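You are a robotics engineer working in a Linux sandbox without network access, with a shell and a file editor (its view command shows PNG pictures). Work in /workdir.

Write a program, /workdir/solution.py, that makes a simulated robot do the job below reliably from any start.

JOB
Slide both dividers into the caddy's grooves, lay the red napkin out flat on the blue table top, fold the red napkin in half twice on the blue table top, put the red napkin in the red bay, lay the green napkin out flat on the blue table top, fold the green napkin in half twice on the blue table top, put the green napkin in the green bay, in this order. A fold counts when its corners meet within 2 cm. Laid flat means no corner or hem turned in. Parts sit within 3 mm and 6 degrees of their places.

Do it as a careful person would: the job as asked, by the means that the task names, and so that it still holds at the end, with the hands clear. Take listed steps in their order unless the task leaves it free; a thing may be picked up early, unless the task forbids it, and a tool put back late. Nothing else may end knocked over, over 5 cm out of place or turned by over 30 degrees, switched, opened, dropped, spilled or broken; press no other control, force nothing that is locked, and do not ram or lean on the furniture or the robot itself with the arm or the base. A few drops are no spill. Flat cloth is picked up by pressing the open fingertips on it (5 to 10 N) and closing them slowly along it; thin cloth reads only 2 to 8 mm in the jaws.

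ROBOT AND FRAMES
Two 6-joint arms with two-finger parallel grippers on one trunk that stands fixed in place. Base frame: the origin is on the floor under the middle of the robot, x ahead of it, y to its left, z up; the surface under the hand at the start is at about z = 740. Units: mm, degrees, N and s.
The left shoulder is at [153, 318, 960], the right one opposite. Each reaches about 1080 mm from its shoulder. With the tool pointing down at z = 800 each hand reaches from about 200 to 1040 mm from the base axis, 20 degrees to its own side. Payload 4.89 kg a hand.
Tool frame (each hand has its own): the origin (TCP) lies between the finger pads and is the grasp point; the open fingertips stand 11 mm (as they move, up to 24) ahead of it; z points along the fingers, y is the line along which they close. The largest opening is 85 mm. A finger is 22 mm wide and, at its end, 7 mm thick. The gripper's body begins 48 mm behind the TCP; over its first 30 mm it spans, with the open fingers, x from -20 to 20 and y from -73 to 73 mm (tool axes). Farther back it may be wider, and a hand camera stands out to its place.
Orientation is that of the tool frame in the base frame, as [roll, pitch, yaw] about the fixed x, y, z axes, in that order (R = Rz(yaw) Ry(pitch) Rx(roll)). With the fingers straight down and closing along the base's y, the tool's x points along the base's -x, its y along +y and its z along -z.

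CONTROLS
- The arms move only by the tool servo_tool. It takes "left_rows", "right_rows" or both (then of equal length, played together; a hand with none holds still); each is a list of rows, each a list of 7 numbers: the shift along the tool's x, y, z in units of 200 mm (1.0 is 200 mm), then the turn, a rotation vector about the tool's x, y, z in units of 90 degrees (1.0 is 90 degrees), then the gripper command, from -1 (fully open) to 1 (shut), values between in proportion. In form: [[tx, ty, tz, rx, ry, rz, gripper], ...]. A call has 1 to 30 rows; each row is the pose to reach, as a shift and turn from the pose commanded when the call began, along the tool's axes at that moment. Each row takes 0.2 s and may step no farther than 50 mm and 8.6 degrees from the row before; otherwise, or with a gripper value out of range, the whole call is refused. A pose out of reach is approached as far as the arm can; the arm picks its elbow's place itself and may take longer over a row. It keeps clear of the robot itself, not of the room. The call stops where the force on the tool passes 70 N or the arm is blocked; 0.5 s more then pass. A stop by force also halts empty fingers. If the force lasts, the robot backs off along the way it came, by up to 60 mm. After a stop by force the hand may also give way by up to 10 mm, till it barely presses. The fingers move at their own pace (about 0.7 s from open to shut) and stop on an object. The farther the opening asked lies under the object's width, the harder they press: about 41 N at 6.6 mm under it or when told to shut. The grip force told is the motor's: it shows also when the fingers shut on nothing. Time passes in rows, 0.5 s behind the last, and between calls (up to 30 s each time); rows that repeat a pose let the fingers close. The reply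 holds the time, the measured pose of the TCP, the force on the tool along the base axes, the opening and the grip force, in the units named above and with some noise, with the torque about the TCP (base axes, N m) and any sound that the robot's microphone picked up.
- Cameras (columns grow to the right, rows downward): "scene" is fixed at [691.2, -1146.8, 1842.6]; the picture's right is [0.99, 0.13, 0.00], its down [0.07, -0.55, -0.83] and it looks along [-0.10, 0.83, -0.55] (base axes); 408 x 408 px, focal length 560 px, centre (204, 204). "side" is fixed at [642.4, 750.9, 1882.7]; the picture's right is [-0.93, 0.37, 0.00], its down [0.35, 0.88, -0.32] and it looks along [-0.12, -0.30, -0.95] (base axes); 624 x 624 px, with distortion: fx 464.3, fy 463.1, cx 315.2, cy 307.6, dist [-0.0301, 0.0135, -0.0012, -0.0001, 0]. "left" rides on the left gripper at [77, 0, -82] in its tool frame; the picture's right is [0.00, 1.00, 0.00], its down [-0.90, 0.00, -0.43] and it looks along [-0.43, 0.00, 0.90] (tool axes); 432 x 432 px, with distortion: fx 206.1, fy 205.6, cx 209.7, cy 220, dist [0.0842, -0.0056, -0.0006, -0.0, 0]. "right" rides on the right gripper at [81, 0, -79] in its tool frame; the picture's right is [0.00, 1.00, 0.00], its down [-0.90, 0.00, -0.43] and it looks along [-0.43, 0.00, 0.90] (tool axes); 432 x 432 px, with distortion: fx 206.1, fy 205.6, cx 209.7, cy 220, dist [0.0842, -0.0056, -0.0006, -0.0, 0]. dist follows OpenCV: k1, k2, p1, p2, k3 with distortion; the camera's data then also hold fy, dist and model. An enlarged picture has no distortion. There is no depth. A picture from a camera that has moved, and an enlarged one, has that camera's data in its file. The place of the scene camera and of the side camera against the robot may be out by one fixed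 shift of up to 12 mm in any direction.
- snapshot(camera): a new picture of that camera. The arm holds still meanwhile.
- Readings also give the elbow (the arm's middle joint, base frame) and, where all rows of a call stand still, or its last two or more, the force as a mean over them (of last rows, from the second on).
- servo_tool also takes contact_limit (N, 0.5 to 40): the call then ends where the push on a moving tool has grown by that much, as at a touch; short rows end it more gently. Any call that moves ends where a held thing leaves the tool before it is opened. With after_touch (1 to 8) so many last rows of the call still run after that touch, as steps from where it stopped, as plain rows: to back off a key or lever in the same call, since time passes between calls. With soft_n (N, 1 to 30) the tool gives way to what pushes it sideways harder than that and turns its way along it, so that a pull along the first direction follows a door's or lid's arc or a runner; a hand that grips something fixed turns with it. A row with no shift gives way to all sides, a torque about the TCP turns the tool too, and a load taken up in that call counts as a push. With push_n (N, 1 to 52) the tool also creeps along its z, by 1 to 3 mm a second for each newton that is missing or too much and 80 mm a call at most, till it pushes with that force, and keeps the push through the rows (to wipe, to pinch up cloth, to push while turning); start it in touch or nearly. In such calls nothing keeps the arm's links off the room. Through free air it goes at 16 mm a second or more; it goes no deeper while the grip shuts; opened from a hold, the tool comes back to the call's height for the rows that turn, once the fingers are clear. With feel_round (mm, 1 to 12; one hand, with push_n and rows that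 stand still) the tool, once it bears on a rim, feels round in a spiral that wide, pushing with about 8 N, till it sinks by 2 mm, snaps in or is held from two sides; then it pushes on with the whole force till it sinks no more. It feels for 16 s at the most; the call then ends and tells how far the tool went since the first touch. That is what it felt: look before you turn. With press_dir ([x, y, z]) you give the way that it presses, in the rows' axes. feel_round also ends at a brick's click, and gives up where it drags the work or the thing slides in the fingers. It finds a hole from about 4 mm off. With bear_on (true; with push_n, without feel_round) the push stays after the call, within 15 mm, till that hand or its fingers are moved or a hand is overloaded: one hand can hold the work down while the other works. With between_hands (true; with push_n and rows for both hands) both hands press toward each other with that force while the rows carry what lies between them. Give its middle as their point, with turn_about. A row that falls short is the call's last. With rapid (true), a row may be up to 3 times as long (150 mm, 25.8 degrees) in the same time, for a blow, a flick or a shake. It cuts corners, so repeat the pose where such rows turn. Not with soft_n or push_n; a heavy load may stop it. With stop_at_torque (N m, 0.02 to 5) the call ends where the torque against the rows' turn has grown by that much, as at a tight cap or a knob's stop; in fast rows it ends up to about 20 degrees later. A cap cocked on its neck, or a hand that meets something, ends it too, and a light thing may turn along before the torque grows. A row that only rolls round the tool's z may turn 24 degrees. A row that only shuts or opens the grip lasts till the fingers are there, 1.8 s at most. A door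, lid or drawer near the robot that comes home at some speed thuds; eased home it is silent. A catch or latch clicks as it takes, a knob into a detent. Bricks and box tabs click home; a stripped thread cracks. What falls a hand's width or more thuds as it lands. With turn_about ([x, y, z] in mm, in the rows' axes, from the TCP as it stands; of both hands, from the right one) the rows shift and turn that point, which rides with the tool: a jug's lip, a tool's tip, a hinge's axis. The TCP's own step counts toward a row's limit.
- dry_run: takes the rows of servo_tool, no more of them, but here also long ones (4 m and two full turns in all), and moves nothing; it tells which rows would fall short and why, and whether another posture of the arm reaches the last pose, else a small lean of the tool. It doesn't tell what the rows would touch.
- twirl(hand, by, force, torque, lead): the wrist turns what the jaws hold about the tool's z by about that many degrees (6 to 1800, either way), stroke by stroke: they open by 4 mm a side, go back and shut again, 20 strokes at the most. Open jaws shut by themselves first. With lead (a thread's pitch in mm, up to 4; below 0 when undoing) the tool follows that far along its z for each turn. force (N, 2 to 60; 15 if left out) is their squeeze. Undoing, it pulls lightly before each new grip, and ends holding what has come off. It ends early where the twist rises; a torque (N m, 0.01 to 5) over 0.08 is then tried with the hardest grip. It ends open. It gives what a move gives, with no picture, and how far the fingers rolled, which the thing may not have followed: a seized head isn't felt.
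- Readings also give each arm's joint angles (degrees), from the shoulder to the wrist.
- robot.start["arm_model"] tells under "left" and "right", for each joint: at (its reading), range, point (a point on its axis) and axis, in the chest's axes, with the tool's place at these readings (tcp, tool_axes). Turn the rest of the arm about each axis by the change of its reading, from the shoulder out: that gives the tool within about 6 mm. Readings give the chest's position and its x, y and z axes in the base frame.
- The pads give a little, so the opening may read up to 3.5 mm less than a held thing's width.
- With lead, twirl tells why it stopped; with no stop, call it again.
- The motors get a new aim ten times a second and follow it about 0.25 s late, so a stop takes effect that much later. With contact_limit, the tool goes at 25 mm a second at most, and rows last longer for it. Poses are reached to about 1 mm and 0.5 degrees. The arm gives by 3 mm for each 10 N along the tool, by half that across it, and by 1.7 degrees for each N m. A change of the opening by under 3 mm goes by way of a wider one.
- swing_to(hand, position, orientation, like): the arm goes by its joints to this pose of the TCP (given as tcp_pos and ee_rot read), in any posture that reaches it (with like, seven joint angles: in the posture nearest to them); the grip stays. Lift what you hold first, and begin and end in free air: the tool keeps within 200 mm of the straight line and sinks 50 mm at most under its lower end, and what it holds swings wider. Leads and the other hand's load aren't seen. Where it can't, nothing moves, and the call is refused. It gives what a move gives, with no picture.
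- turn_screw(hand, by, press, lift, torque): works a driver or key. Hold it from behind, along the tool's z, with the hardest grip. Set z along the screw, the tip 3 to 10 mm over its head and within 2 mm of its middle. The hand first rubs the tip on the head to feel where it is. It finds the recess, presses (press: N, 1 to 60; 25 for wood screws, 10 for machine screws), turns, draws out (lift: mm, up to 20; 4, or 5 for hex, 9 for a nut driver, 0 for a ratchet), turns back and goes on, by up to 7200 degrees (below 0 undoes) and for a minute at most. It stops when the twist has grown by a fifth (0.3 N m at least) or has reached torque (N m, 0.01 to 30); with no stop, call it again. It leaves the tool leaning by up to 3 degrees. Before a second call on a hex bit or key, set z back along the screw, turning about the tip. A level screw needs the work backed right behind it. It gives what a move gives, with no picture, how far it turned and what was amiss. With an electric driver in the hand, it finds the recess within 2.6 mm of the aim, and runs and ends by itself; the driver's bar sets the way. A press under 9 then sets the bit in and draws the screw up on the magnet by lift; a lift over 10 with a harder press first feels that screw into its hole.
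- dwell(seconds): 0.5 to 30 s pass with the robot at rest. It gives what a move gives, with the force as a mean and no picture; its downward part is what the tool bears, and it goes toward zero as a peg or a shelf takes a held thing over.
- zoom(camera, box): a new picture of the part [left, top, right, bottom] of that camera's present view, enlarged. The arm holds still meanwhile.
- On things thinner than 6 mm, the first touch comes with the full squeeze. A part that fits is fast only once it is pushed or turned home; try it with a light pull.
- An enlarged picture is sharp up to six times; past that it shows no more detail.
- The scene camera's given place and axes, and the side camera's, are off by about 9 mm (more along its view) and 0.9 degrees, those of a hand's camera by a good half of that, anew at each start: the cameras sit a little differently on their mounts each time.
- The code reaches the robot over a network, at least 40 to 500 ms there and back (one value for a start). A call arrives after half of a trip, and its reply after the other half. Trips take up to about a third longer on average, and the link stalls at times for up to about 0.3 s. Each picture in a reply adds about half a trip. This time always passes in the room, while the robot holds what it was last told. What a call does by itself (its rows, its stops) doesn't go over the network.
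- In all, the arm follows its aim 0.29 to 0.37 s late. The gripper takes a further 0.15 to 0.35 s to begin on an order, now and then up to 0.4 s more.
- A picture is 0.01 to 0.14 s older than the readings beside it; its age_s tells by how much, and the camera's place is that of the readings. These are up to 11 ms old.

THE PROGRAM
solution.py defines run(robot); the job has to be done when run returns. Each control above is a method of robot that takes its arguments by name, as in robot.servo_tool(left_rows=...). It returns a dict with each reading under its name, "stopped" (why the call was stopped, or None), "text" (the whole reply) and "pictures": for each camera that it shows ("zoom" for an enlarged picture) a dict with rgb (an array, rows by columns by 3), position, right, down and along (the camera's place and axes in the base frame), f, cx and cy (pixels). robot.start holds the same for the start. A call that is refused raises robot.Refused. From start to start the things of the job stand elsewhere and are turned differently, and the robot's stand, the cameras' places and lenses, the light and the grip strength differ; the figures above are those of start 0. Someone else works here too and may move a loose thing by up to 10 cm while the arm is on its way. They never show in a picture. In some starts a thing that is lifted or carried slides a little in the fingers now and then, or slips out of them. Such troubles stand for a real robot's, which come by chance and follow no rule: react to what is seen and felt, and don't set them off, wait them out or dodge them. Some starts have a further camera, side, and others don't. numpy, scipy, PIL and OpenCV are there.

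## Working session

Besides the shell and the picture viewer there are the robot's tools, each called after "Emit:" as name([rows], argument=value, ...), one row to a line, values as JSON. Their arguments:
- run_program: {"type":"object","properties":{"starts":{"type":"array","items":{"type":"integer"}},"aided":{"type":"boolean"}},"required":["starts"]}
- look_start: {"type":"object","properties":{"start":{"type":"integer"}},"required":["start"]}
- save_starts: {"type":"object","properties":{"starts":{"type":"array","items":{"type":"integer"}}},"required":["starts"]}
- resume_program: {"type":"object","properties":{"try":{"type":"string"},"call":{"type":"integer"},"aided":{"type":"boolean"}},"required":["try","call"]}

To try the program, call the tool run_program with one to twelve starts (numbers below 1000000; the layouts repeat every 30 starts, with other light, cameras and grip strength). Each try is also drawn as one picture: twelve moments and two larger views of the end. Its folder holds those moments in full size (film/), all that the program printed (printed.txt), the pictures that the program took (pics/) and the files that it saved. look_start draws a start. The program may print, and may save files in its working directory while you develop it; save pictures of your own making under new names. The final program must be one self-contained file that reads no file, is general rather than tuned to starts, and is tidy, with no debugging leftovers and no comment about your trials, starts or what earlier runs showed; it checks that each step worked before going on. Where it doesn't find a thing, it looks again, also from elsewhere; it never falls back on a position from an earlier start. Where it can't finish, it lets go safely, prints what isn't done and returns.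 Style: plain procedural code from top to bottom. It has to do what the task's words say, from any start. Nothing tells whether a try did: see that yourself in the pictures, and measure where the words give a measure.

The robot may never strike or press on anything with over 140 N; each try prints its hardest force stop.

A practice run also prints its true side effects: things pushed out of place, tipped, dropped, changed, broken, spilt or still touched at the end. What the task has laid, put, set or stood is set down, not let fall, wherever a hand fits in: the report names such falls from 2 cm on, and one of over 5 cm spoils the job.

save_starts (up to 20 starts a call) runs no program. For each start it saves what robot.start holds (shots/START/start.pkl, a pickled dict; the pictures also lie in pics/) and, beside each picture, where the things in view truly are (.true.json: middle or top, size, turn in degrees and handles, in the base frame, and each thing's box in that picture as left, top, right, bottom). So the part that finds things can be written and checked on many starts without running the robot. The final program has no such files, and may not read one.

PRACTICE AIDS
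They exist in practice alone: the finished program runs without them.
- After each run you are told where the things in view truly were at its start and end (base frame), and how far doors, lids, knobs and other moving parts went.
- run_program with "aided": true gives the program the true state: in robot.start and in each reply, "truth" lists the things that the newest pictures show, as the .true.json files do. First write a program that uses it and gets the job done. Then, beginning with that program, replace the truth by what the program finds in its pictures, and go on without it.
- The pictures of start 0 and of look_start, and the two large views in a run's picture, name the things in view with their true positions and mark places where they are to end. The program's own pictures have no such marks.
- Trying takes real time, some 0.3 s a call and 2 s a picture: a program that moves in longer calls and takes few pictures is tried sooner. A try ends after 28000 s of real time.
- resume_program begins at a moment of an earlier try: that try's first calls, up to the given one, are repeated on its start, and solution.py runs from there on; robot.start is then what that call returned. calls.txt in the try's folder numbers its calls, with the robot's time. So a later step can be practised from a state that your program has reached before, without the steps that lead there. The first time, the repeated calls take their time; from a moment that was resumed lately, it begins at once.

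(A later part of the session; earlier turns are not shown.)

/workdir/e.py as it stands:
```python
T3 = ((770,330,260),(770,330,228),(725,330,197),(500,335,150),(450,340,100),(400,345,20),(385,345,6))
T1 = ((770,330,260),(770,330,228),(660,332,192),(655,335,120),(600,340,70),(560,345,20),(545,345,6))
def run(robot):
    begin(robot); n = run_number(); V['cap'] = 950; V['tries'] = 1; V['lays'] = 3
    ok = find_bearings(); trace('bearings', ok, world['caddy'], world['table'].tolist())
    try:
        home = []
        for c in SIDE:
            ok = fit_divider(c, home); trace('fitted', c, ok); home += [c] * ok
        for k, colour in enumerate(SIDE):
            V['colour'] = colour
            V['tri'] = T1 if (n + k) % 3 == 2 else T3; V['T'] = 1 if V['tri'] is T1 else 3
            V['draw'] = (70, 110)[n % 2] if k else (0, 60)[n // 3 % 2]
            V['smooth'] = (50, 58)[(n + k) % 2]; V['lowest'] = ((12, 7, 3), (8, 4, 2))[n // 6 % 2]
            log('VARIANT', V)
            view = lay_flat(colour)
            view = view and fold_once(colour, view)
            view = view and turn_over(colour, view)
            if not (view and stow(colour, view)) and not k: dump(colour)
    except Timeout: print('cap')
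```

View /workdir/v/a.png

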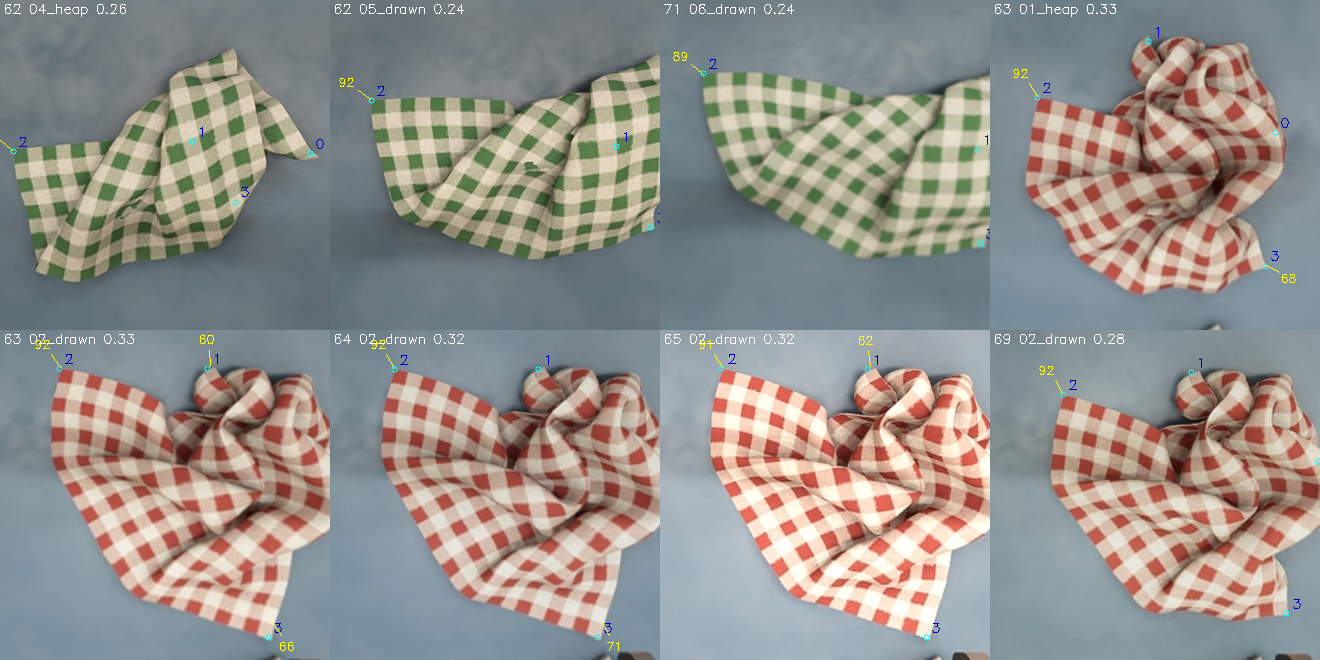

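```bash
cd /workdir && ls && wc -l src/*.py e.py && cat mk.sh && cat src/a_motion.py src/b_camera.py
```

```text
brief.py
corners.py
dv.py
e.py
e034.py
e_fold.py
kin.py
last.py
last.sh
lib0.py
lib1.py
mk.sh
mock.py
mont.py
off.py
per0.py
pics
runs
seq.py
shots
solution.py
src
src_033
src_045
src_046
src_048
src_049
src_052
st.py
start0
t1.py
tab.py
v
views.py
  178 src/a_motion.py
   80 src/b_camera.py
  149 src/c_caddy.py
   58 src/d_table.py
   75 src/dev.py
  279 src/e_divider.py
  151 src/f_cloth.py
  137 src/g_handle.py
  279 src/h_napkin.py
  116 src/i_fold.py
   20 e.py
 1522 total
#!/bin/bash
cat src/[a-z]_*.py src/dev.py e.py > solution.py; python3 -m pyflakes solution.py 2>/dev/null; python3 -c "import ast;ast.parse(open('/workdir/solution.py').read())"
import cv2
import numpy as np
from scipy import ndimage, optimize
from scipy.spatial.transform import Rotation

HANDS = ('left', 'right')
SHOULDER = {'left': np.array([60.0, 420.0, 960.0]), 'right': np.array([60.0, -420.0, 960.0])}
TIP = 24.0  # the shut fingertips stand this far ahead of the TCP

world = {}  # the robot, its last reply and what has been measured
aim = {}    # per hand: fingertip x, y, z, yaw, lean along x, lean along y, opening
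told = {}   # per hand: the tool pose last commanded


# ---------------------------------------------------------------- geometry

def vec(*parts):
    return np.hstack(parts).astype(float)


def norm(v):
    return np.linalg.norm(v, axis=-1)


def unit(v):
    return np.asarray(v, float) / norm(v)


def cross(a, b):
    return a[..., 0] * b[..., 1] - a[..., 1] * b[..., 0]


def heading(v):
    return np.degrees(np.arctan2(v[1], v[0]))


def towards(angle):
    return vec(np.cos(np.radians(angle)), np.sin(np.radians(angle)))


def wrap(angle, low=-180, period=360):
    return (angle - low) % period + low


# ---------------------------------------------------------------- moving

def reading(hand, name):
    return world['reply'][f'{hand}_{name}']


def measured_pose(hand):
    turn = Rotation.from_euler('xyz', reading(hand, 'ee_rot'), degrees=True)
    return vec(reading(hand, 'tcp_pos')), turn.as_matrix()


def tip_rise(opening):
    """How far open fingertips stand behind shut ones."""
    return TIP + 32.6 - np.sqrt(57.15 ** 2 - (opening / 2 - 4.9) ** 2)


def leaning(lean):
    return Rotation.from_rotvec([lean[1], -lean[0], 0], degrees=True)


def wrist_middle(hand, place):
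    """The yaw at which the wrist is in the middle of its range, with the hand at this place."""
    out = place - SHOULDER[hand][:2]
    return heading(out) + np.degrees(np.arcsin(127 / norm(out))) * (1 if hand == 'left' else -1)


def wrist_yaw(hand, place, yaw):
    """The yaw, or the nearest to it, that the wrist can take at this place."""
    middle = wrist_middle(hand, place)
    return middle + np.clip(wrap(yaw - middle), -163, 163)


def tool_pose(hand, goal):
    """The TCP pose for an aim. The hand leans outward where it would not reach upright."""
    out = goal[:2] - SHOULDER[hand][:2]
    tilts = np.radians(np.arange(0, 35, 0.25))
    ahead = np.sqrt(out @ out - 127 ** 2) - 266 * np.sin(tilts) - 100 * np.cos(tilts)
    above = goal[2] + 266 * np.cos(tilts) - 100 * np.sin(tilts) - SHOULDER[hand][2]
    need = np.degrees(tilts[np.argmax(vec(np.hypot(ahead, above)[:-1], 0) < 810)])
    lean = goal[4:6] + (unit(out) * max(0, need - goal[4:6] @ unit(out)) if need else 0)
    yaw = np.clip(goal[3], *(wrist_middle(hand, goal[:2]) + vec(-166, 166)))
    axes = (leaning(lean) * Rotation.from_euler('z', yaw, degrees=True)).as_matrix() * [-1, 1, -1]
    return goal[:3] - axes[:, 2] * TIP, axes


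def take_stock(hand):
    """Make the aim what the arm really does."""
    told[hand] = place, axes = measured_pose(hand)
    fingers = axes[:, 2]
    lean = fingers[:2] / max(norm(fingers[:2]), 1e-9) * np.degrees(np.arccos(min(1, -fingers[2])))
    upright = leaning(lean).inv().apply(axes[:, 1])
    joints = reading(hand, 'joint angles')
    wound = (joints[6] - joints[0]) * (1 if hand == 'left' else -1)
    opening = aim[hand][6] if hand in aim else min(85, reading(hand, 'gripper_width'))
    aim[hand] = vec(place + fingers * TIP, wrap(heading(upright) - 90, wound - 180), lean, opening)


def play(paths, **options):
    """Run the hands through lists of aims. Returns why they ended early, or None."""
    for first in range(0, len(next(iter(paths.values()))), 30):
        rows = {}
        for hand, path in paths.items():
            start, start_axes = told[hand]
            rows[hand + '_rows'] = []
            for aim[hand] in path[first:first + 30]:
                told[hand] = place, axes = tool_pose(hand, aim[hand])
                turn = Rotation.from_matrix(start_axes.T @ axes).as_rotvec(degrees=True)
                grip = np.clip(1 - 2 * aim[hand][6] / 85, -1, 1)
                rows[hand + '_rows'].append(vec(start_axes.T @ (place - start) / 200, turn / 90, grip).tolist())
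        world['reply'] = world['robot'].servo_tool(**rows, **options)
        short = 'out of reach' in world['reply']['text']
        if world['reply']['stopped'] or short:
            for hand in paths:
                take_stock(hand)
            return world['reply']['stopped'] or 'out of reach'
    return None


def to(at=None, z=None, yaw=None, lean=None, opening=None, by=None):
    """A waypoint; what is left out stays as it is."""
    return dict(at=at, z=z, yaw=yaw, lean=lean, opening=opening, by=by)


def reached(start, waypoint):
    goal = start.copy()
    for key, part in (('at', slice(0, 2)), ('z', 2), ('yaw', 3), ('lean', slice(4, 6)), ('opening', 6)):
        if waypoint[key] is not None:
            goal[part] = waypoint[key]
    if waypoint['by'] is not None:
        goal[:3] += waypoint['by']
    return goal


def rows_allowed(hand, path):
    poses = [tool_pose(hand, goal) for goal in path]
    return all(norm(a[0] - b[0]) < 47 and Rotation.from_matrix(a[1].T @ b[1]).magnitude() < np.radians(7.8)
               for a, b in zip(poses, poses[1:]))


def move(ways, step=45, **options):
    """Move the hands together through their waypoints, by at most step mm a row."""
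    paths = {hand: [aim[hand]] for hand in ways}
    for k in range(max(map(len, ways.values()))):
        legs = {hand: (paths[hand][-1], reached(paths[hand][-1], way[k] if k < len(way) else to()))
                for hand, way in ways.items()}
        count = max(1, *(int(np.ceil(norm(b[:3] - a[:3]) / step - 1e-6)) for a, b in legs.values()))
        while not all(rows_allowed(hand, np.linspace(a, b, count + 1)) for hand, (a, b) in legs.items()):
            count += 1
        for hand, (a, b) in legs.items():
            paths[hand] += list(np.linspace(a, b, count + 1)[1:])
    return play({hand: path[1:] for hand, path in paths.items()}, **options)


def go(hand, *waypoints, **options):
    return move({hand: waypoints}, **options)


def go_all(hands, *waypoints, **options):
    return move({hand: waypoints for hand in hands}, **options)


def settle(*hands, within=0.4):
    """Take out the small difference between the aims and the measured poses."""
    goals = {hand: [aim[hand]] for hand in hands}
    for _ in range(4):
        for hand in hands:
            take_stock(hand)
        errors = [norm(aim[hand][:3] - goals[hand][0][:3]) for hand in hands]
        if max(errors) < within:
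            aim.update({hand: goals[hand][0] for hand in hands})
            return
        play(goals)


# ---------------------------------------------------------------- cameras

def project(picture, points):
    local = (np.asarray(points, float) - picture['position']) @ picture['axes']
    return local[..., :2] / np.maximum(local[..., 2:], 1e-3) * picture['f'] + picture['centre']


def corrected(picture, error):
    """The picture with its camera shifted and turned by the error of the mount."""
    return dict(picture, position=picture['position'] + picture['axes'] @ error[:3],
                axes=picture['axes'] @ Rotation.from_rotvec(error[3:], degrees=True).as_matrix())


def camera_data(shot):
    return dict(rgb=np.ascontiguousarray(shot['rgb']), position=vec(shot['position']), f=shot['f'],
                axes=np.array([shot['right'], shot['down'], shot['along']], float).T, centre=vec(shot['cx'], shot['cy']) - 0.5)


def note_camera(hand, shot):
    """Keep the hand camera's data in the tool's frame."""
    place, axes = measured_pose(hand)
    camera = camera_data(shot)
    world['camera', hand] = dict(camera, position=axes.T @ (camera['position'] - place), axes=axes.T @ camera['axes'])
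    world['error', hand] = np.zeros(6)


def photo(hand, points=None):
    """An enlarged picture of the hand camera that takes in these points, or else its whole view."""
    camera = world['camera', hand]
    width = len(camera['rgb'])
    box = [0, 0, width, width]
    place, axes = measured_pose(hand)
    if points is not None:
        pixels = np.clip(project(camera, (np.asarray(points) - place) @ axes), 0, width)
        half = np.clip(np.ptp(pixels, axis=0).max() / 2 + 4, 30, width / 2)
        middle = np.clip((pixels.min(0) + pixels.max(0)) / 2, half, width - half)
        box = [int(v) for v in vec(middle - half, middle + half)]
    shot = world['robot'].zoom(camera=hand, box=box)['pictures']['zoom']
    picture = corrected(camera_data(shot), world['error', hand])
    picture['fingers'] = project(picture, place + axes @ vec(15, 0, TIP - tip_rise(aim[hand][6])))[1]
    return picture


def square(centre, size, z):
    return [vec(vec(centre) + size / 2 * vec(i, j), z) for i in (-1, 1) for j in (-1, 1)]


def on_plane(picture, pixels, z):
    """Where the rays through these pixels meet the level plane at height z."""
    flat = (np.asarray(pixels, float) - picture['centre']) / picture['f']
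    rays = flat @ picture['axes'][:, :2].T + picture['axes'][:, 2]
    return picture['position'][:2] + rays[..., :2] * (z - picture['position'][2]) / rays[..., 2:]


def top_view(picture, low, high, z, step=1.0):
    """The picture redrawn from straight above on the plane at height z; rows run along x."""
    x, y = np.meshgrid(np.arange(low[0], high[0], step), np.arange(low[1], high[1], step), indexing='ij')
    pixels = project(picture, np.stack([x, y, np.full(x.shape, z)], -1)).astype(np.float32)
    rgb = cv2.remap(picture['rgb'].astype(np.float32), pixels[..., 0], pixels[..., 1], cv2.INTER_LINEAR,
                    borderMode=cv2.BORDER_REPLICATE)
    seen = ((pixels >= 0) & (pixels <= len(picture['rgb']) - 1)).all(-1)
    return dict(rgb=rgb, seen=seen, origin=vec(low), step=step, places=np.stack([x, y], -1), pixels=pixels)


def sample(view, layer, points):
    index = (np.asarray(points) - view['origin']) / view['step']
    return ndimage.map_coordinates(layer, [index[..., 0], index[..., 1]], order=1, mode='nearest')


def largest(mask):
    labels, count = ndimage.label(mask)
    return labels == 1 + np.argmax(np.bincount(labels.ravel(), minlength=2)[1:]) if count else mask


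def outline(mask):
    """The outer border of a mask as (column, row) pairs."""
    borders = cv2.findContours(mask.astype(np.uint8), cv2.RETR_EXTERNAL, cv2.CHAIN_APPROX_NONE)[0]
    return max(borders, key=len)[:, 0].astype(float)
```

```bash
cd /workdir && cat src/f_cloth.py src/g_handle.py
```

```text
# ---------------------------------------------------------------- seeing a napkin

NAPKIN, CHECK = 300, 11.5  # the side of a napkin and of one of its checks


def cloth_view(picture, colour, low, high, step=1.0):
    """A top view of the table with the mask and the outline of one napkin, or None if it is not there."""
    view = top_view(picture, low, high, world['z'] + 1, step)
    view['seen'] &= (view['pixels'][..., 1] < picture['fingers']) & on_table(view['places'], 2)
    view['seen'] &= cv2.remap(caddy_pixels(picture, 3), view['pixels'], None, cv2.INTER_NEAREST) == 0
    tint = felt_colour(view['rgb'], colour) * view['seen']
    dyed = ndimage.binary_opening(tint > 0.2, np.ones((int(4 / step), int(4 / step))))
    if dyed.sum() * step ** 2 < 500:
        return None
    mask = ((warmth(view) > 0.09) | (tint > 0.25)) & (tint > -0.25) & view['seen']
    mask &= ndimage.distance_transform_edt(~dyed) * step < 19
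    mask = ndimage.binary_opening(ndimage.binary_fill_holes(ndimage.binary_closing(mask)))
    view['picture'] = picture
    view['mask'] = mask = largest(mask)
    view['ink'] = -np.log(view['rgb'][..., 1 if colour == 'red' else 0] + 10)
    view['area'] = mask.sum() * step ** 2 / NAPKIN ** 2
    view['middle'] = view['places'][mask].mean(0)
    border = ndimage.gaussian_filter1d(outline(mask)[:, ::-1] * step + view['origin'], 1 / step, axis=0, mode='wrap')
    run = vec(0, np.cumsum(norm(np.diff(border, axis=0))))
    view['outline'] = np.stack([np.interp(np.arange(0, run[-1]), run, border[:, k]) for k in (0, 1)], 1)
    return view


def look(hand, colour, centre, size, yaw=0):
    """Look at a square of the table from above."""
    height = max(size / 1.1, 240)
    place = vec(centre) + (77 - 0.19 * height) * towards(yaw)
    go(hand, to(z=max(aim[hand][2], world['z'] + 100)), to(place, world['z'] + height - 106, yaw, (0, 0), 85))
    picture = photo(hand, square(centre, size, world['z']))
    return cloth_view(picture, colour, vec(centre) - size * 0.6, vec(centre) + size * 0.6)


def height_of(pictures, points):
    """How high the cloth lies over these points of the table, by matching its checks in two pictures."""
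    heights, matches = np.arange(0, 20, 0.5), []
    greys = [cv2.GaussianBlur(picture['rgb'].astype(np.float32).mean(-1), (0, 0), 1) for picture in pictures]
    for height in heights:
        places = np.column_stack([points, np.full(len(points), world['z'] + height)])
        shades = [ndimage.map_coordinates(grey, project(picture, places).T[::-1], order=1) for grey, picture in zip(greys, pictures)]
        matches.append(np.corrcoef(shades)[0, 1])
    return heights[np.argmax(matches)]


def fit_line(points):
    middle = points.mean(0)
    direction = np.linalg.svd(points - middle, full_matrices=False)[2][0]
    return middle, direction * np.sign(direction @ (points[-1] - points[0]))


def meeting_point(view, index, steps):
    """Where the outline's two straight stretches on either side of a point would meet, and their two directions."""
    border = view['outline']
    (p, one), (q, other) = (fit_line(border[(index + way * steps) % len(border)]) for way in (1, -1))
    if abs(cross(one, other)) < 0.75:
        return None, None
    return p + one * cross(q - p, other) / cross(one, other), np.array([one, other])


def hem_corner(view, near):
    """The corner that two long hems make about the point near, and by how much the cloth ends short of it."""
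    tip, hems = meeting_point(view, np.argmin(norm(view['outline'] - near)), np.arange(38, 88))
    if tip is None:
        return None
    return dict(tip=tip, inward=heading(hems.sum(0)), short=norm(view['outline'] - tip).min())


def hem_lengths(view, corner):
    """How far the outline runs straight on from a corner, on its right and on its left."""
    lengths = []
    for turn in (-45, 45):
        offsets = view['outline'] - corner['tip']
        index = np.argmin(norm(offsets - 12 * towards(corner['inward'] + turn)))
        way = np.sign(norm(offsets[(index + 5) % len(offsets)]) - norm(offsets[index - 5]))
        run = offsets[(index + int(way or 1) * np.arange(280)) % len(offsets)]
        bent = [abs(cross(unit(run[k] - run[0]), run[:k] - run[0])).max() > 2 + k / 60 for k in range(10, 280, 3)]
        lengths.append(norm(run[10 + 3 * np.argmax(bent + [True]) - 3]))
    return vec(lengths)


def match_checks(view, tip, hems):
    """How well the three by three checks at a tip match those at a napkin's corner."""
    first, second = np.meshgrid(*[(np.arange(12) + 0.5) / 4] * 2, indexing='ij')
    matches = []
    for sizes in np.dstack(np.meshgrid(*[CHECK * vec(0.78, 0.89, 1, 1.1)] * 2)).reshape(-1, 2, 1):
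        ink = sample(view, view['ink'], tip + np.dstack([first, second]) @ (hems * sizes))
        for odd in ((0, 0), (0, 1), (1, 0), (1, 1)):
            pattern = (first.astype(int) + odd[0]) % 2 + (second.astype(int) + odd[1]) % 2
            matches.append(np.corrcoef(ink.ravel(), pattern.ravel())[0, 1])
    return max(matches)


def find_corners(view):
    """The napkin's own corners that lie free on the table, the surest first."""
    border = view['outline']
    before, after = np.roll(border, 12, 0) - border, np.roll(border, -12, 0) - border
    sense = np.sign(cross(border, np.roll(border, -1, 0)).sum())
    angles = np.degrees(np.arctan2(cross(after, before) * sense, (before * after).sum(1))) % 360
    corners = []
    for index in np.flatnonzero((angles == ndimage.minimum_filter1d(angles, 15, mode='wrap')) & (angles < 130)):
        fits = []
        for reach in (16, 30):
            tip, hems = meeting_point(view, index, np.arange(3, reach))
            if tip is not None and norm(tip - border[index]) < 6:
                fits.append(dict(tip=tip, inward=heading(hems.sum(0)), score=match_checks(view, tip, hems)))
        corners += sorted(fits, key=lambda fit: -fit['score'])[:1]
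    return sorted((corner for corner in corners if corner['score'] > 0.6), key=lambda corner: -corner['score'])


def fit_box(view, axis):
    """The napkin's outline as a box: its middle, its heading near axis, and its sizes along and across that."""
    axis = wrap(cv2.minAreaRect(view['outline'].astype(np.float32))[2], axis - 45, 90)
    axes = np.array([towards(axis), towards(axis + 90)])
    low, high = np.percentile(view['outline'] @ axes.T, [10, 90], axis=0)
    return (low + high) / 2 @ axes, axis, high - low


def stripe_waves(view):
    """Per axis of a spread napkin's box, the stripes as a complex wave; its phase tells how far they are shifted."""
    middle, axis, _ = view['box']
    inside = view['mask'] * 1.0
    level = ndimage.gaussian_filter(view['ink'] * inside, 12) / (ndimage.gaussian_filter(inside, 12) + 1e-6)
    carriers = [np.exp(-1j * np.pi / CHECK * (view['places'] - middle) @ towards(axis + turn)) for turn in (0, 90)]
    return [ndimage.gaussian_filter((view['ink'] - level) * inside * carrier, 10) for carrier in carriers]


def rumple(view):
    """By what share the checks of a spread napkin are squeezed or skewed, at each place."""
    slopes = [np.angle(np.roll(wave, -1, k) / (wave + 1e-9)) * CHECK / np.pi for wave in stripe_waves(view) for k in (0, 1)]
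    return norm(np.dstack(slopes)) * ndimage.binary_erosion(view['mask'], iterations=12)


def midline(view):
    """The two ends of the line between the checks that parts a flat napkin in half, the left one first."""
    middle, axis, sizes = view['box']
    along, across = towards(axis), towards(axis + 90)
    ahead, aside = (view['outline'] - middle) @ along, (view['outline'] - middle) @ across
    hems, inward = view['outline'][abs(aside) < 100], np.outer(-np.sign(ahead[abs(aside) < 100]), along)
    darker = (sample(view, view['ink'], hems + 7 * inward) - sample(view, view['ink'], hems + 18 * inward)) @ inward @ along
    wave, ends = stripe_waves(view)[0], []
    for side in (1, -1):
        hem = middle + np.median(aside[(abs(ahead) < 20) & (side * aside > 0)]) * across
        phase = np.angle(sample(view, wave, [hem - 20 * side * across])[0] * np.sign(darker) * -1j)
        ends.append(hem - phase * CHECK / np.pi * along)
    return ends


# ---------------------------------------------------------------- handling cloth

def spot(point, yaw, slide=(0, 0)):
    """Where a pinch ends. With slide, one finger stays at the point and the other opens that way."""
    return vec(point), yaw, vec(slide)


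def finger_path(place, openings, depth):
    """Waypoints that keep the fingertips this deep under the cloth's face while the opening changes."""
    point, yaw, slide = place
    return [to(point + slide * opening / 2, world['z'] + 1 - depth - tip_rise(opening), yaw, (0, 0), opening)
            for opening in openings]


def holds_cloth(*hands, least=0.5):
    return all(reading(hand, 'gripper_width') > least for hand in hands)


def hover(spots, opening, height=70):
    """Bring the open fingertips just over their spots. Returns whether they got there."""
    if move({hand: finger_path(place, [opening], -height) + finger_path(place, [opening], -10)
             for hand, place in spots.items()}):
        return False
    settle(*spots, within=1.0)
    return True


def press(spots, opening):
    """Press the fingertips on the cloth. Returns the depth at which each hand presses with about 7 N."""
    move({hand: finger_path(place, [opening], 2.5) for hand, place in spots.items()}, step=4.5)
    return {hand: 2.5 + np.clip((7 - reading(hand, 'force')[2]) / 2.5, -4, 2) for hand in spots}


def sweep(spots, opening, end):
    """Press the open fingertips on the cloth and close them along it. Returns why they stopped."""
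    depth = press(spots, opening)
    openings = np.linspace(opening, end, int((opening - end) / 5) + 1)
    stopped = move({hand: finger_path(place, openings, depth[hand]) for hand, place in spots.items()})
    trace('shut', {hand: (round(depth[hand], 1), reading(hand, 'force')[2], reading(hand, 'gripper_width'), reading(hand, 'grip_force')) for hand in spots})
    return stopped


def tighten(hands, stopped=None):
    """Shut again the hands whose grip has not come to its full force."""
    for _ in range(2):
        loose = [hand for hand in hands if stopped or reading(hand, 'grip_force') < 15]
        if loose:
            stopped = go_all(loose, to(opening=4), to(opening=0), to(), to())
            trace('again', {hand: (reading(hand, 'gripper_width'), reading(hand, 'grip_force')) for hand in loose})


def pinch(spots, opening, tries=3):
    """Pinch the cloth up at a spot for each hand. Returns whether every hand has cloth."""
    for height in (70, 20, 20)[:tries]:
        if not hover(spots, opening, height):
            return False
        tighten(spots, sweep(spots, opening, 0))
        spots = {hand: place for hand, place in spots.items() if not holds_cloth(hand, least=1.0)}
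        if not spots:
            return True
        go_all(spots, to(opening=opening), to(by=(0, 0, 20)))
        opening += 6
    return False


def shove(start, way, opening):
    """Press on cloth with the fingertips and slide it from one spot through others. Returns whether that went well."""
    if not hover({'left': start}, opening):
        return False
    depth = press({'left': start}, opening)['left']
    go('left', *finger_path(start, [opening], depth))
    stopped = go('left', *[finger_path(place, [opening], depth)[0] for place in way], to(), step=14)
    go('left', to(by=(0, 0, 15)), step=15)
    go('left', to(z=world['z'] + 65))
    return not stopped


def carry(ways, step):
    """Move hands that hold cloth. Returns whether they got there and still hold it."""
    stopped = move(ways, step=step)
    trace('carried', {hand: (aim[hand][:3].round().tolist(), reading(hand, 'gripper_width')) for hand in ways})
    return not stopped and holds_cloth(*ways)


def abreast(gap, *poses):
    """Ways for both hands side by side. A pose is the middle, the height, the heading from right to left and a lean."""
    return {hand: [to(vec(middle) + side * gap / 2 * towards(axis), world['z'] + height, axis - 90 - 90 * side, lean or (0, 0))
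                   for middle, height, axis, *lean in poses] for hand, side in (('left', 1), ('right', -1))}


def smooth_out(slides, opening, pull=0):
    """Undo a pinch: open the fingers on the table, with the inner one still, so that the cloth is spread again."""
    spots = {hand: spot(aim[hand][:2], aim[hand][3], slide) for hand, slide in slides.items()}
    move({hand: finger_path(place, [0], 1.5) for hand, place in spots.items()}, step=3)
    move({hand: finger_path(place, np.repeat(np.arange(6, opening + 1, 6), 2), 2) for hand, place in spots.items()})
    if pull:
        go_all(slides, to(by=(pull, 0, 0)), step=6)
    go_all(slides, to(by=(0, 0, 12)), to(by=(0, 0, 60)), step=15)


def trail(hand, length=390):
    """Lift the cloth that one hand holds clear of the table and draw it out along it. Returns whether it still holds."""
    z = world['z']
    start, bearing, yaw = (vec(410, 240), 44, -45) if hand == 'left' else (vec(760, 240), 152, 62)
    clear = vec(max(aim[hand][0], 430), np.clip(aim[hand][1], 260, 520))
    lift = [to(z=max(aim[hand][2], z + 160)), to(clear, z + length + 55, lean=(0, 0)), to(start, z + length + 45, yaw), *[to()] * 4]
    lay = [to(start + ahead * towards(bearing), z + height)
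           for ahead, height in ((8, length), (length - 10, 40), (length + (44 if hand == 'left' else 0), 6))]
    return carry({hand: lift}, 40) and carry({hand: lay}, 35)


def let_go(hand):
    """Set a trailed corner down so that its tip falls ahead of the hand, and undo the pinch."""
    ahead = towards(aim[hand][3] + 90)
    go(hand, to(z=world['z'] + 80), to(aim[hand][:2] - 60 * ahead, world['z'] + 6), step=15)
    smooth_out({hand: ahead}, 42)


def put_down():
    """Lay whatever cloth the hands hold on the table, let go of it and rise clear."""
    holding = [hand for hand in HANDS if aim[hand][6] < 5 and holds_cloth(hand, least=0.3)]
    lifted = [hand for hand in holding if aim[hand][2] > world['z'] + 25 or not on_table(aim[hand][:2], 60)]
    trace('put down', holding, lifted)
    if lifted and not all(on_table(aim[hand][:2], 60) for hand in holding):
        go_all(HANDS, to(z=world['z'] + 340), to(by=(140, 0, 0), lean=(0, 0)), step=30)
    for hand in HANDS:
        if [hand] != lifted[:1]:
            go(hand, to(opening=40), to(), to(z=max(aim[hand][2], world['z'] + 130)))
            if lifted:
                park(hand)
    if lifted:
        if trail(lifted[0]):
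            let_go(lifted[0])
        go(lifted[0], to(opening=40), to(), to(z=max(aim[lifted[0]][2], world['z'] + 130)))
    park('right')
```

```bash
cd /workdir && cat src/h_napkin.py
```

```text
# ---------------------------------------------------------------- laying a napkin out

LANE = 365  # the napkins are laid out along this line, clear of the caddy


def find_napkin(colour):
    """Find a napkin on the table and look at it closely. Returns the view, or None."""
    for attempt in range(3):
        view = survey(attempt)
        view = view and cloth_view(view['picture'], colour, *world['table'], 2.0)
        if view:
            low, high = view['outline'].min(0), view['outline'].max(0)
            view = look('left', colour, (low + high) / 2, (high - low).max() + 80)
        if view:
            return view
    return None


def corner_spot(hand, corner, inset):
    """A pinch across a corner's diagonal in which the inner finger stays this far from the tip."""
    point = corner['tip'] + inset * towards(corner['inward'])
    yaw = corner['inward'] + (90 if hand == 'left' else -90)
    return spot(point, wrist_yaw(hand, point, yaw), -towards(corner['inward']))


def far_end(view, origin):
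    """The corner of the napkin that is farthest from a point, with the lengths of its hems that lie free."""
    tip = view['outline'][np.argmax(norm(view['outline'] - origin))]
    for corner in find_corners(view):
        if norm(corner['tip'] - tip) < 25 and corner['score'] > 0.75:
            return dict(corner, hems=hem_lengths(view, corner))
    near = view['mask'] & (norm(view['places'] - tip) < 60)
    return dict(tip=tip, inward=heading(view['places'][near].mean(0) - tip), hems=vec(0, 0))


def first_corner(view):
    """The surest corner that lies free, or else the heap's most outlying point."""
    for corner in find_corners(view):
        if corner['score'] > 0.84:
            return dict(corner, hems=hem_lengths(view, corner))
    return far_end(view, view['middle'])


def draw_out(colour, corner):
    """Draw a corner out from under the folds of the heap. Returns it where it lies then."""
    inward = towards(corner['inward'])
    start = corner['tip'] + 30 * inward
    end = np.clip(start - V['draw'] * inward, world['table'][0] + (70, 330), world['table'][1] - 70)
    yaw = wrist_yaw('left', start, corner['inward'] + 90)
    shove(spot(start, yaw), [spot(end, yaw)], 4)
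    view = look('left', colour, end + 60 * inward, 320)
    show('drawn', view)
    corners = [other for other in find_corners(view) if norm(other['tip'] - end + 30 * inward) < 25] if view else []
    return dict(corners[0], hems=hem_lengths(view, corners[0])) if corners else view and first_corner(view)


def find_tail(colour, corner):
    """Trail the napkin from one corner after another until the opposite one lies free. Returns that, or None."""
    for attempt in range(3):
        along, inside = (62, 22) if corner['hems'][0] > 50 else (22, 62) if corner['hems'][1] > 75 else (40, 40)
        length = norm(vec(NAPKIN - along, NAPKIN - inside)) - 21
        point = corner['tip'] + along * towards(corner['inward'] - 45) + inside * towards(corner['inward'] + 45)
        trace('note', f'g{along}/{inside}')
        if not pinch({'left': spot(point, wrist_yaw('left', point, corner['inward'] + 90))}, 36, 2) or not trail('left', length):
            return None
        view = look('right', colour, (500, 290), 360, 45)
        show('kite', view)
        if not view:
            return None
        corner = far_end(view, aim['left'][:2])
        found = norm(corner['tip'] - aim['left'][:2])
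        trace('note', 'L%d' % found, corner['hems'].round())
        if found > length - 30 and corner['hems'].min() > 25:
            return dict(corner, gap=min(found, length) - 66)
        park('right')
        let_go('left')
    return None


def find_apex(colour, tail):
    """Take the tail too and lay the napkin down as a triangle. Returns the corner at its top."""
    z, half = world['z'], tail['gap'] / 2
    if not pinch({'right': corner_spot('right', tail, 76)}, 52):
        return None
    if not carry({'left': [to(by=(-15, -25, 100)), to((760, 310 + half), z + 260, 0), to((760, 330 + half))],
                  'right': [to(z=z + 100), to((760, 330 - half), z + 260, 0)]}, 35):
        return None
    for x, y, height in V['tri']:
        if not carry({'left': [to((x, y + half), z + height)], 'right': [to((x, y - half), z + height)]}, 30):
            return None
    go('left', to(opening=30), to(by=(0, 0, 60)))
    view = look('left', colour, (x + 120, 380), 360)
    show('triangle', view)
    if not view:
        return None
    top = view['outline'][np.argmax(view['outline'][:, 0])]
    apexes = [corner for corner in find_corners(view) if norm(corner['tip'] - top) < 30] + [hem_corner(view, top)]
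    apexes = [apex for apex in apexes if apex and 205 < norm(apex['tip'] - aim['right'][:2]) < 300]
    trace('apexes', apexes)
    return apexes[0] if apexes else None


def lay_out(gap, far):
    """Lift the napkin by two corners and draw it out, so that these end at its far side or at its near side."""
    z, edge = world['z'], world['table'][0][0]
    turn, start = (45, 400) if far else (135, 700)
    between = aim['left'][:2] - aim['right'][:2]
    halfway = aim['right'][:2] + np.clip(norm(between), 180, gap - 6) * towards((heading(between) + 90) / 2)
    if not carry({'left': [to(halfway, z + 125), to((start, LANE + gap / 2), z + 320, -turn)],
                  'right': [to(z=z + 125), to((start, LANE - gap / 2), z + 320, turn)]}, 35):
        return False
    if far:
        way = ((-45, 320, -25), (-40, 130, -25), (50, 90, -20), (265, 60, 0), (320, 33, 0), (320, 6, 0))
    else:
        way = ((415, 320, 0), (410, 275, 0), (300, 225, 0), (150, 60, 0), (100, 33, 0), (100, 6, 0))
    if not carry({hand: [to((edge + ahead, LANE + side * gap / 2), z + height, lean=(lean, 0)) for ahead, height, lean in way]
                  for hand, side in (('left', 1), ('right', -1))}, 30):
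        return False
    smooth_out({'left': towards(turn), 'right': towards(-turn)}, V['smooth'], 10 if far else -10)
    park('right')
    return True


def spread_out(colour, view):
    """Starting from one free corner, get hold of the opposite one, then of one beside that, and lay the napkin out."""
    corner = first_corner(view)
    if corner['hems'].max() > 0 and V['draw']:
        corner = draw_out(colour, corner)
    tail = corner and find_tail(colour, corner)
    apex = tail and find_apex(colour, tail)
    return bool(apex) and pinch({'left': corner_spot('left', apex, 67)}, 42) and lay_out(196, far=True)


def lay_again(left, right, far):
    """Take the spread napkin by two corners and lay it out anew."""
    spots = {'left': corner_spot('left', left, 67), 'right': corner_spot('right', right, 67)}
    if not far:
        spots = {hand: spot(point, wrist_yaw(hand, point, yaw + 180), slide) for hand, (point, yaw, slide) in spots.items()}
    move({hand: [to(point + (0, 30 if hand == 'left' else -30), world['z'] + 200, yaw)] for hand, (point, yaw, _) in spots.items()})
    return pinch(spots, 42) and lay_out(202, far)


def uncurl(corner, lowest):
    """Take a corner that stands up and bend its crease the other way. Returns whether there was such a corner."""
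    z, inward = world['z'], towards(corner['inward'])
    hinge = corner['tip'] + max(corner['short'], 12) * inward
    yaw = wrist_yaw('left', hinge, corner['inward'] - 90)
    go('left', to(hinge + 8 * inward, z + 70, yaw, (0, 0), 44), to(z=z + 35))
    settle('left', within=0.7)
    go('left', to(z=z + 3 - tip_rise(44)), step=8)
    go('left', to(hinge + inward, z + 3, opening=0), to(), to(), to(), step=2)
    caught = holds_cloth('left')
    trace('uncurl', '%s^%s' % (reading('left', 'gripper_width'), lowest))
    if caught:
        arc = [to(hinge + ahead * inward, z + height) for ahead, height in ((20, 32), (45, 42), (75, 25))]
        go('left', *arc, to(hinge + 85 * inward, z + lowest), to(), *arc[::-1], to(opening=24), to(), to(hinge - 15 * inward), step=10)
    go('left', to(z=z + 60))
    return caught


def iron_out(corner):
    """Hold the cloth with one fingertip and stroke a corner that is turned up outward with the other."""
    inward = towards(corner['inward'])
    point = corner['tip'] + (30 + 2 * corner['short']) * inward
    place = spot(point, wrist_yaw('left', point, corner['inward'] - 90), -inward)
    if hover({'left': place}, 4):
        openings = np.arange(4, min(32 + 2 * corner['short'], 85), 3)
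        go('left', *finger_path(place, [4], 1.5), step=4)
        go('left', *[dict(waypoint, lean=V.get('iron', 2) * -inward) for waypoint in finger_path(place, openings, 1)], to(), to())
        go('left', to(by=(0, 0, 40), lean=(0, 0)), step=15)
    trace('note', 'I')


def stroke_down(corner, height):
    """Come down on a corner that is turned under while moving inward, so that its tip falls outward."""
    z, inward = world['z'], towards(corner['inward'])
    top = corner['tip'] + (corner['short'] + 4) * inward
    go('left', to(top - 12 * inward, z + 70, wrist_yaw('left', top, corner['inward']), (0, 0), 6), to(z=z + height + 8))
    settle('left', within=0.7)
    go('left', to(top, z + height), to(top + 18 * inward, z + 0.75 * height), to(top + 40 * inward, z - 1), step=3)
    go('left', to(top + 5 * inward), to(by=(0, 0, 40)), step=8)
    trace('note', 'S')


def hem_height(view, corner):
    """How high the two hems lie just behind a corner that ends short."""
    go('left', to(by=vec(90 * towards(corner['inward'] + 90), 0)))
    pictures = view['picture'], photo('left', square(corner['tip'] + 30 * towards(corner['inward']), 140, world['z']))
    show('side', view)
    along, inside = np.mgrid[0:24, 3:12].reshape(2, -1, 1)
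    return np.mean([height_of(pictures, corner['tip'] + (along + 1.6 * corner['short']) * towards(corner['inward'] + turn)
                              + inside * towards(corner['inward'] - turn)) for turn in (-45, 45)])


def mend_corner(colour, corner, tries):
    """Look at a corner of the spread napkin from above and turn it out if need be. Returns it as it lies then, or None."""
    near, inward, strokes = corner['tip'], corner['inward'], 0
    for attempt in range(tries + 1):
        view = look('left', colour, near + 46 * towards(inward), 240, wrist_yaw('left', near, inward))
        corner = view and hem_corner(view, near)
        show('corner', view); trace('corner', corner)
        if not corner or not 7 < corner['short'] < 42 or attempt == tries:
            break
        height = hem_height(view, corner)
        trace('note', 'h%.1f' % height)
        if height > 4.9:
            stroke_down(corner, height + 3)
        elif strokes:
            uncurl(corner, V['lowest'][min(strokes - 1, 2)])
        else:
            iron_out(corner)
        strokes += height <= 4.9
    return corner


def is_box(view, axis, sizes, over, under):
    """Whether the napkin's outline fills a box of about these sizes."""
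    view['box'] = box = fit_box(view, axis)
    trace('box', box, view['area'] * NAPKIN ** 2 / np.prod(box[2]))
    fits = ((box[2] < vec(sizes) + over) & (box[2] > vec(sizes) - under)).all()
    return fits and view['area'] * NAPKIN ** 2 > 0.93 * np.prod(box[2])


def box_corners(view, *turns):
    """Corners of the box round a spread napkin, by the headings that lead inward from them."""
    middle, axis, sizes = view['box']
    return [dict(tip=middle - norm(sizes) / 2 * towards(axis + turn), inward=axis + turn) for turn in turns]


def is_smooth(view):
    """Whether the napkin lies open as a square without ridges."""
    square = is_box(view, 0, (NAPKIN, NAPKIN), 15, 12) and view['area'] > 0.96
    trace('note', 'r%d' % ((rumple(view) > 0.15).sum() / 100))
    return square and (rumple(view) > 0.15).sum() < 3200


def within(corners, limit):
    return all(corner and corner['short'] < limit for corner in corners)


def even_out(colour):
    """Lay the spread napkin anew by its sound corners until all of it lies flat. Returns a view of it, or None."""
    far = True
    for _ in range(V.get('lays', 5)):
        view = look('left', colour, (540, LANE), 420)
        show('laid', view)
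        if not view or view['area'] < 0.75:
            return None
        smooth = is_smooth(view)
        trailing, held = [box_corners(view, *turns) for turns in ((-45, 45), (-135, 135))][::1 if far else -1]
        trailing = [mend_corner(colour, corner, 4) for corner in trailing]
        if not within(trailing, 22) or smooth and within(trailing, 9):
            held = [mend_corner(colour, corner, 2) for corner in held]
            if within(trailing + held, 9):
                view = look('left', colour, view['box'][0], 420)
                show('flat', view)
                if view and is_smooth(view):
                    return view
        far = far != within(trailing, 22)
        corners = trailing if within(trailing, 22) else held
        if not within(corners, 22) or not lay_again(*corners, far):
            return None
    return None


def lay_flat(colour):
    """Lay a napkin out flat. Returns a view of it, or None."""
    for _ in range(V.get('tries', 6)):
        view = find_napkin(colour)
        show('heap', view)
        if not view:
            return None
        view = spread_out(colour, view) and even_out(colour)
        if view:
            return view
        put_down()
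    return None
```

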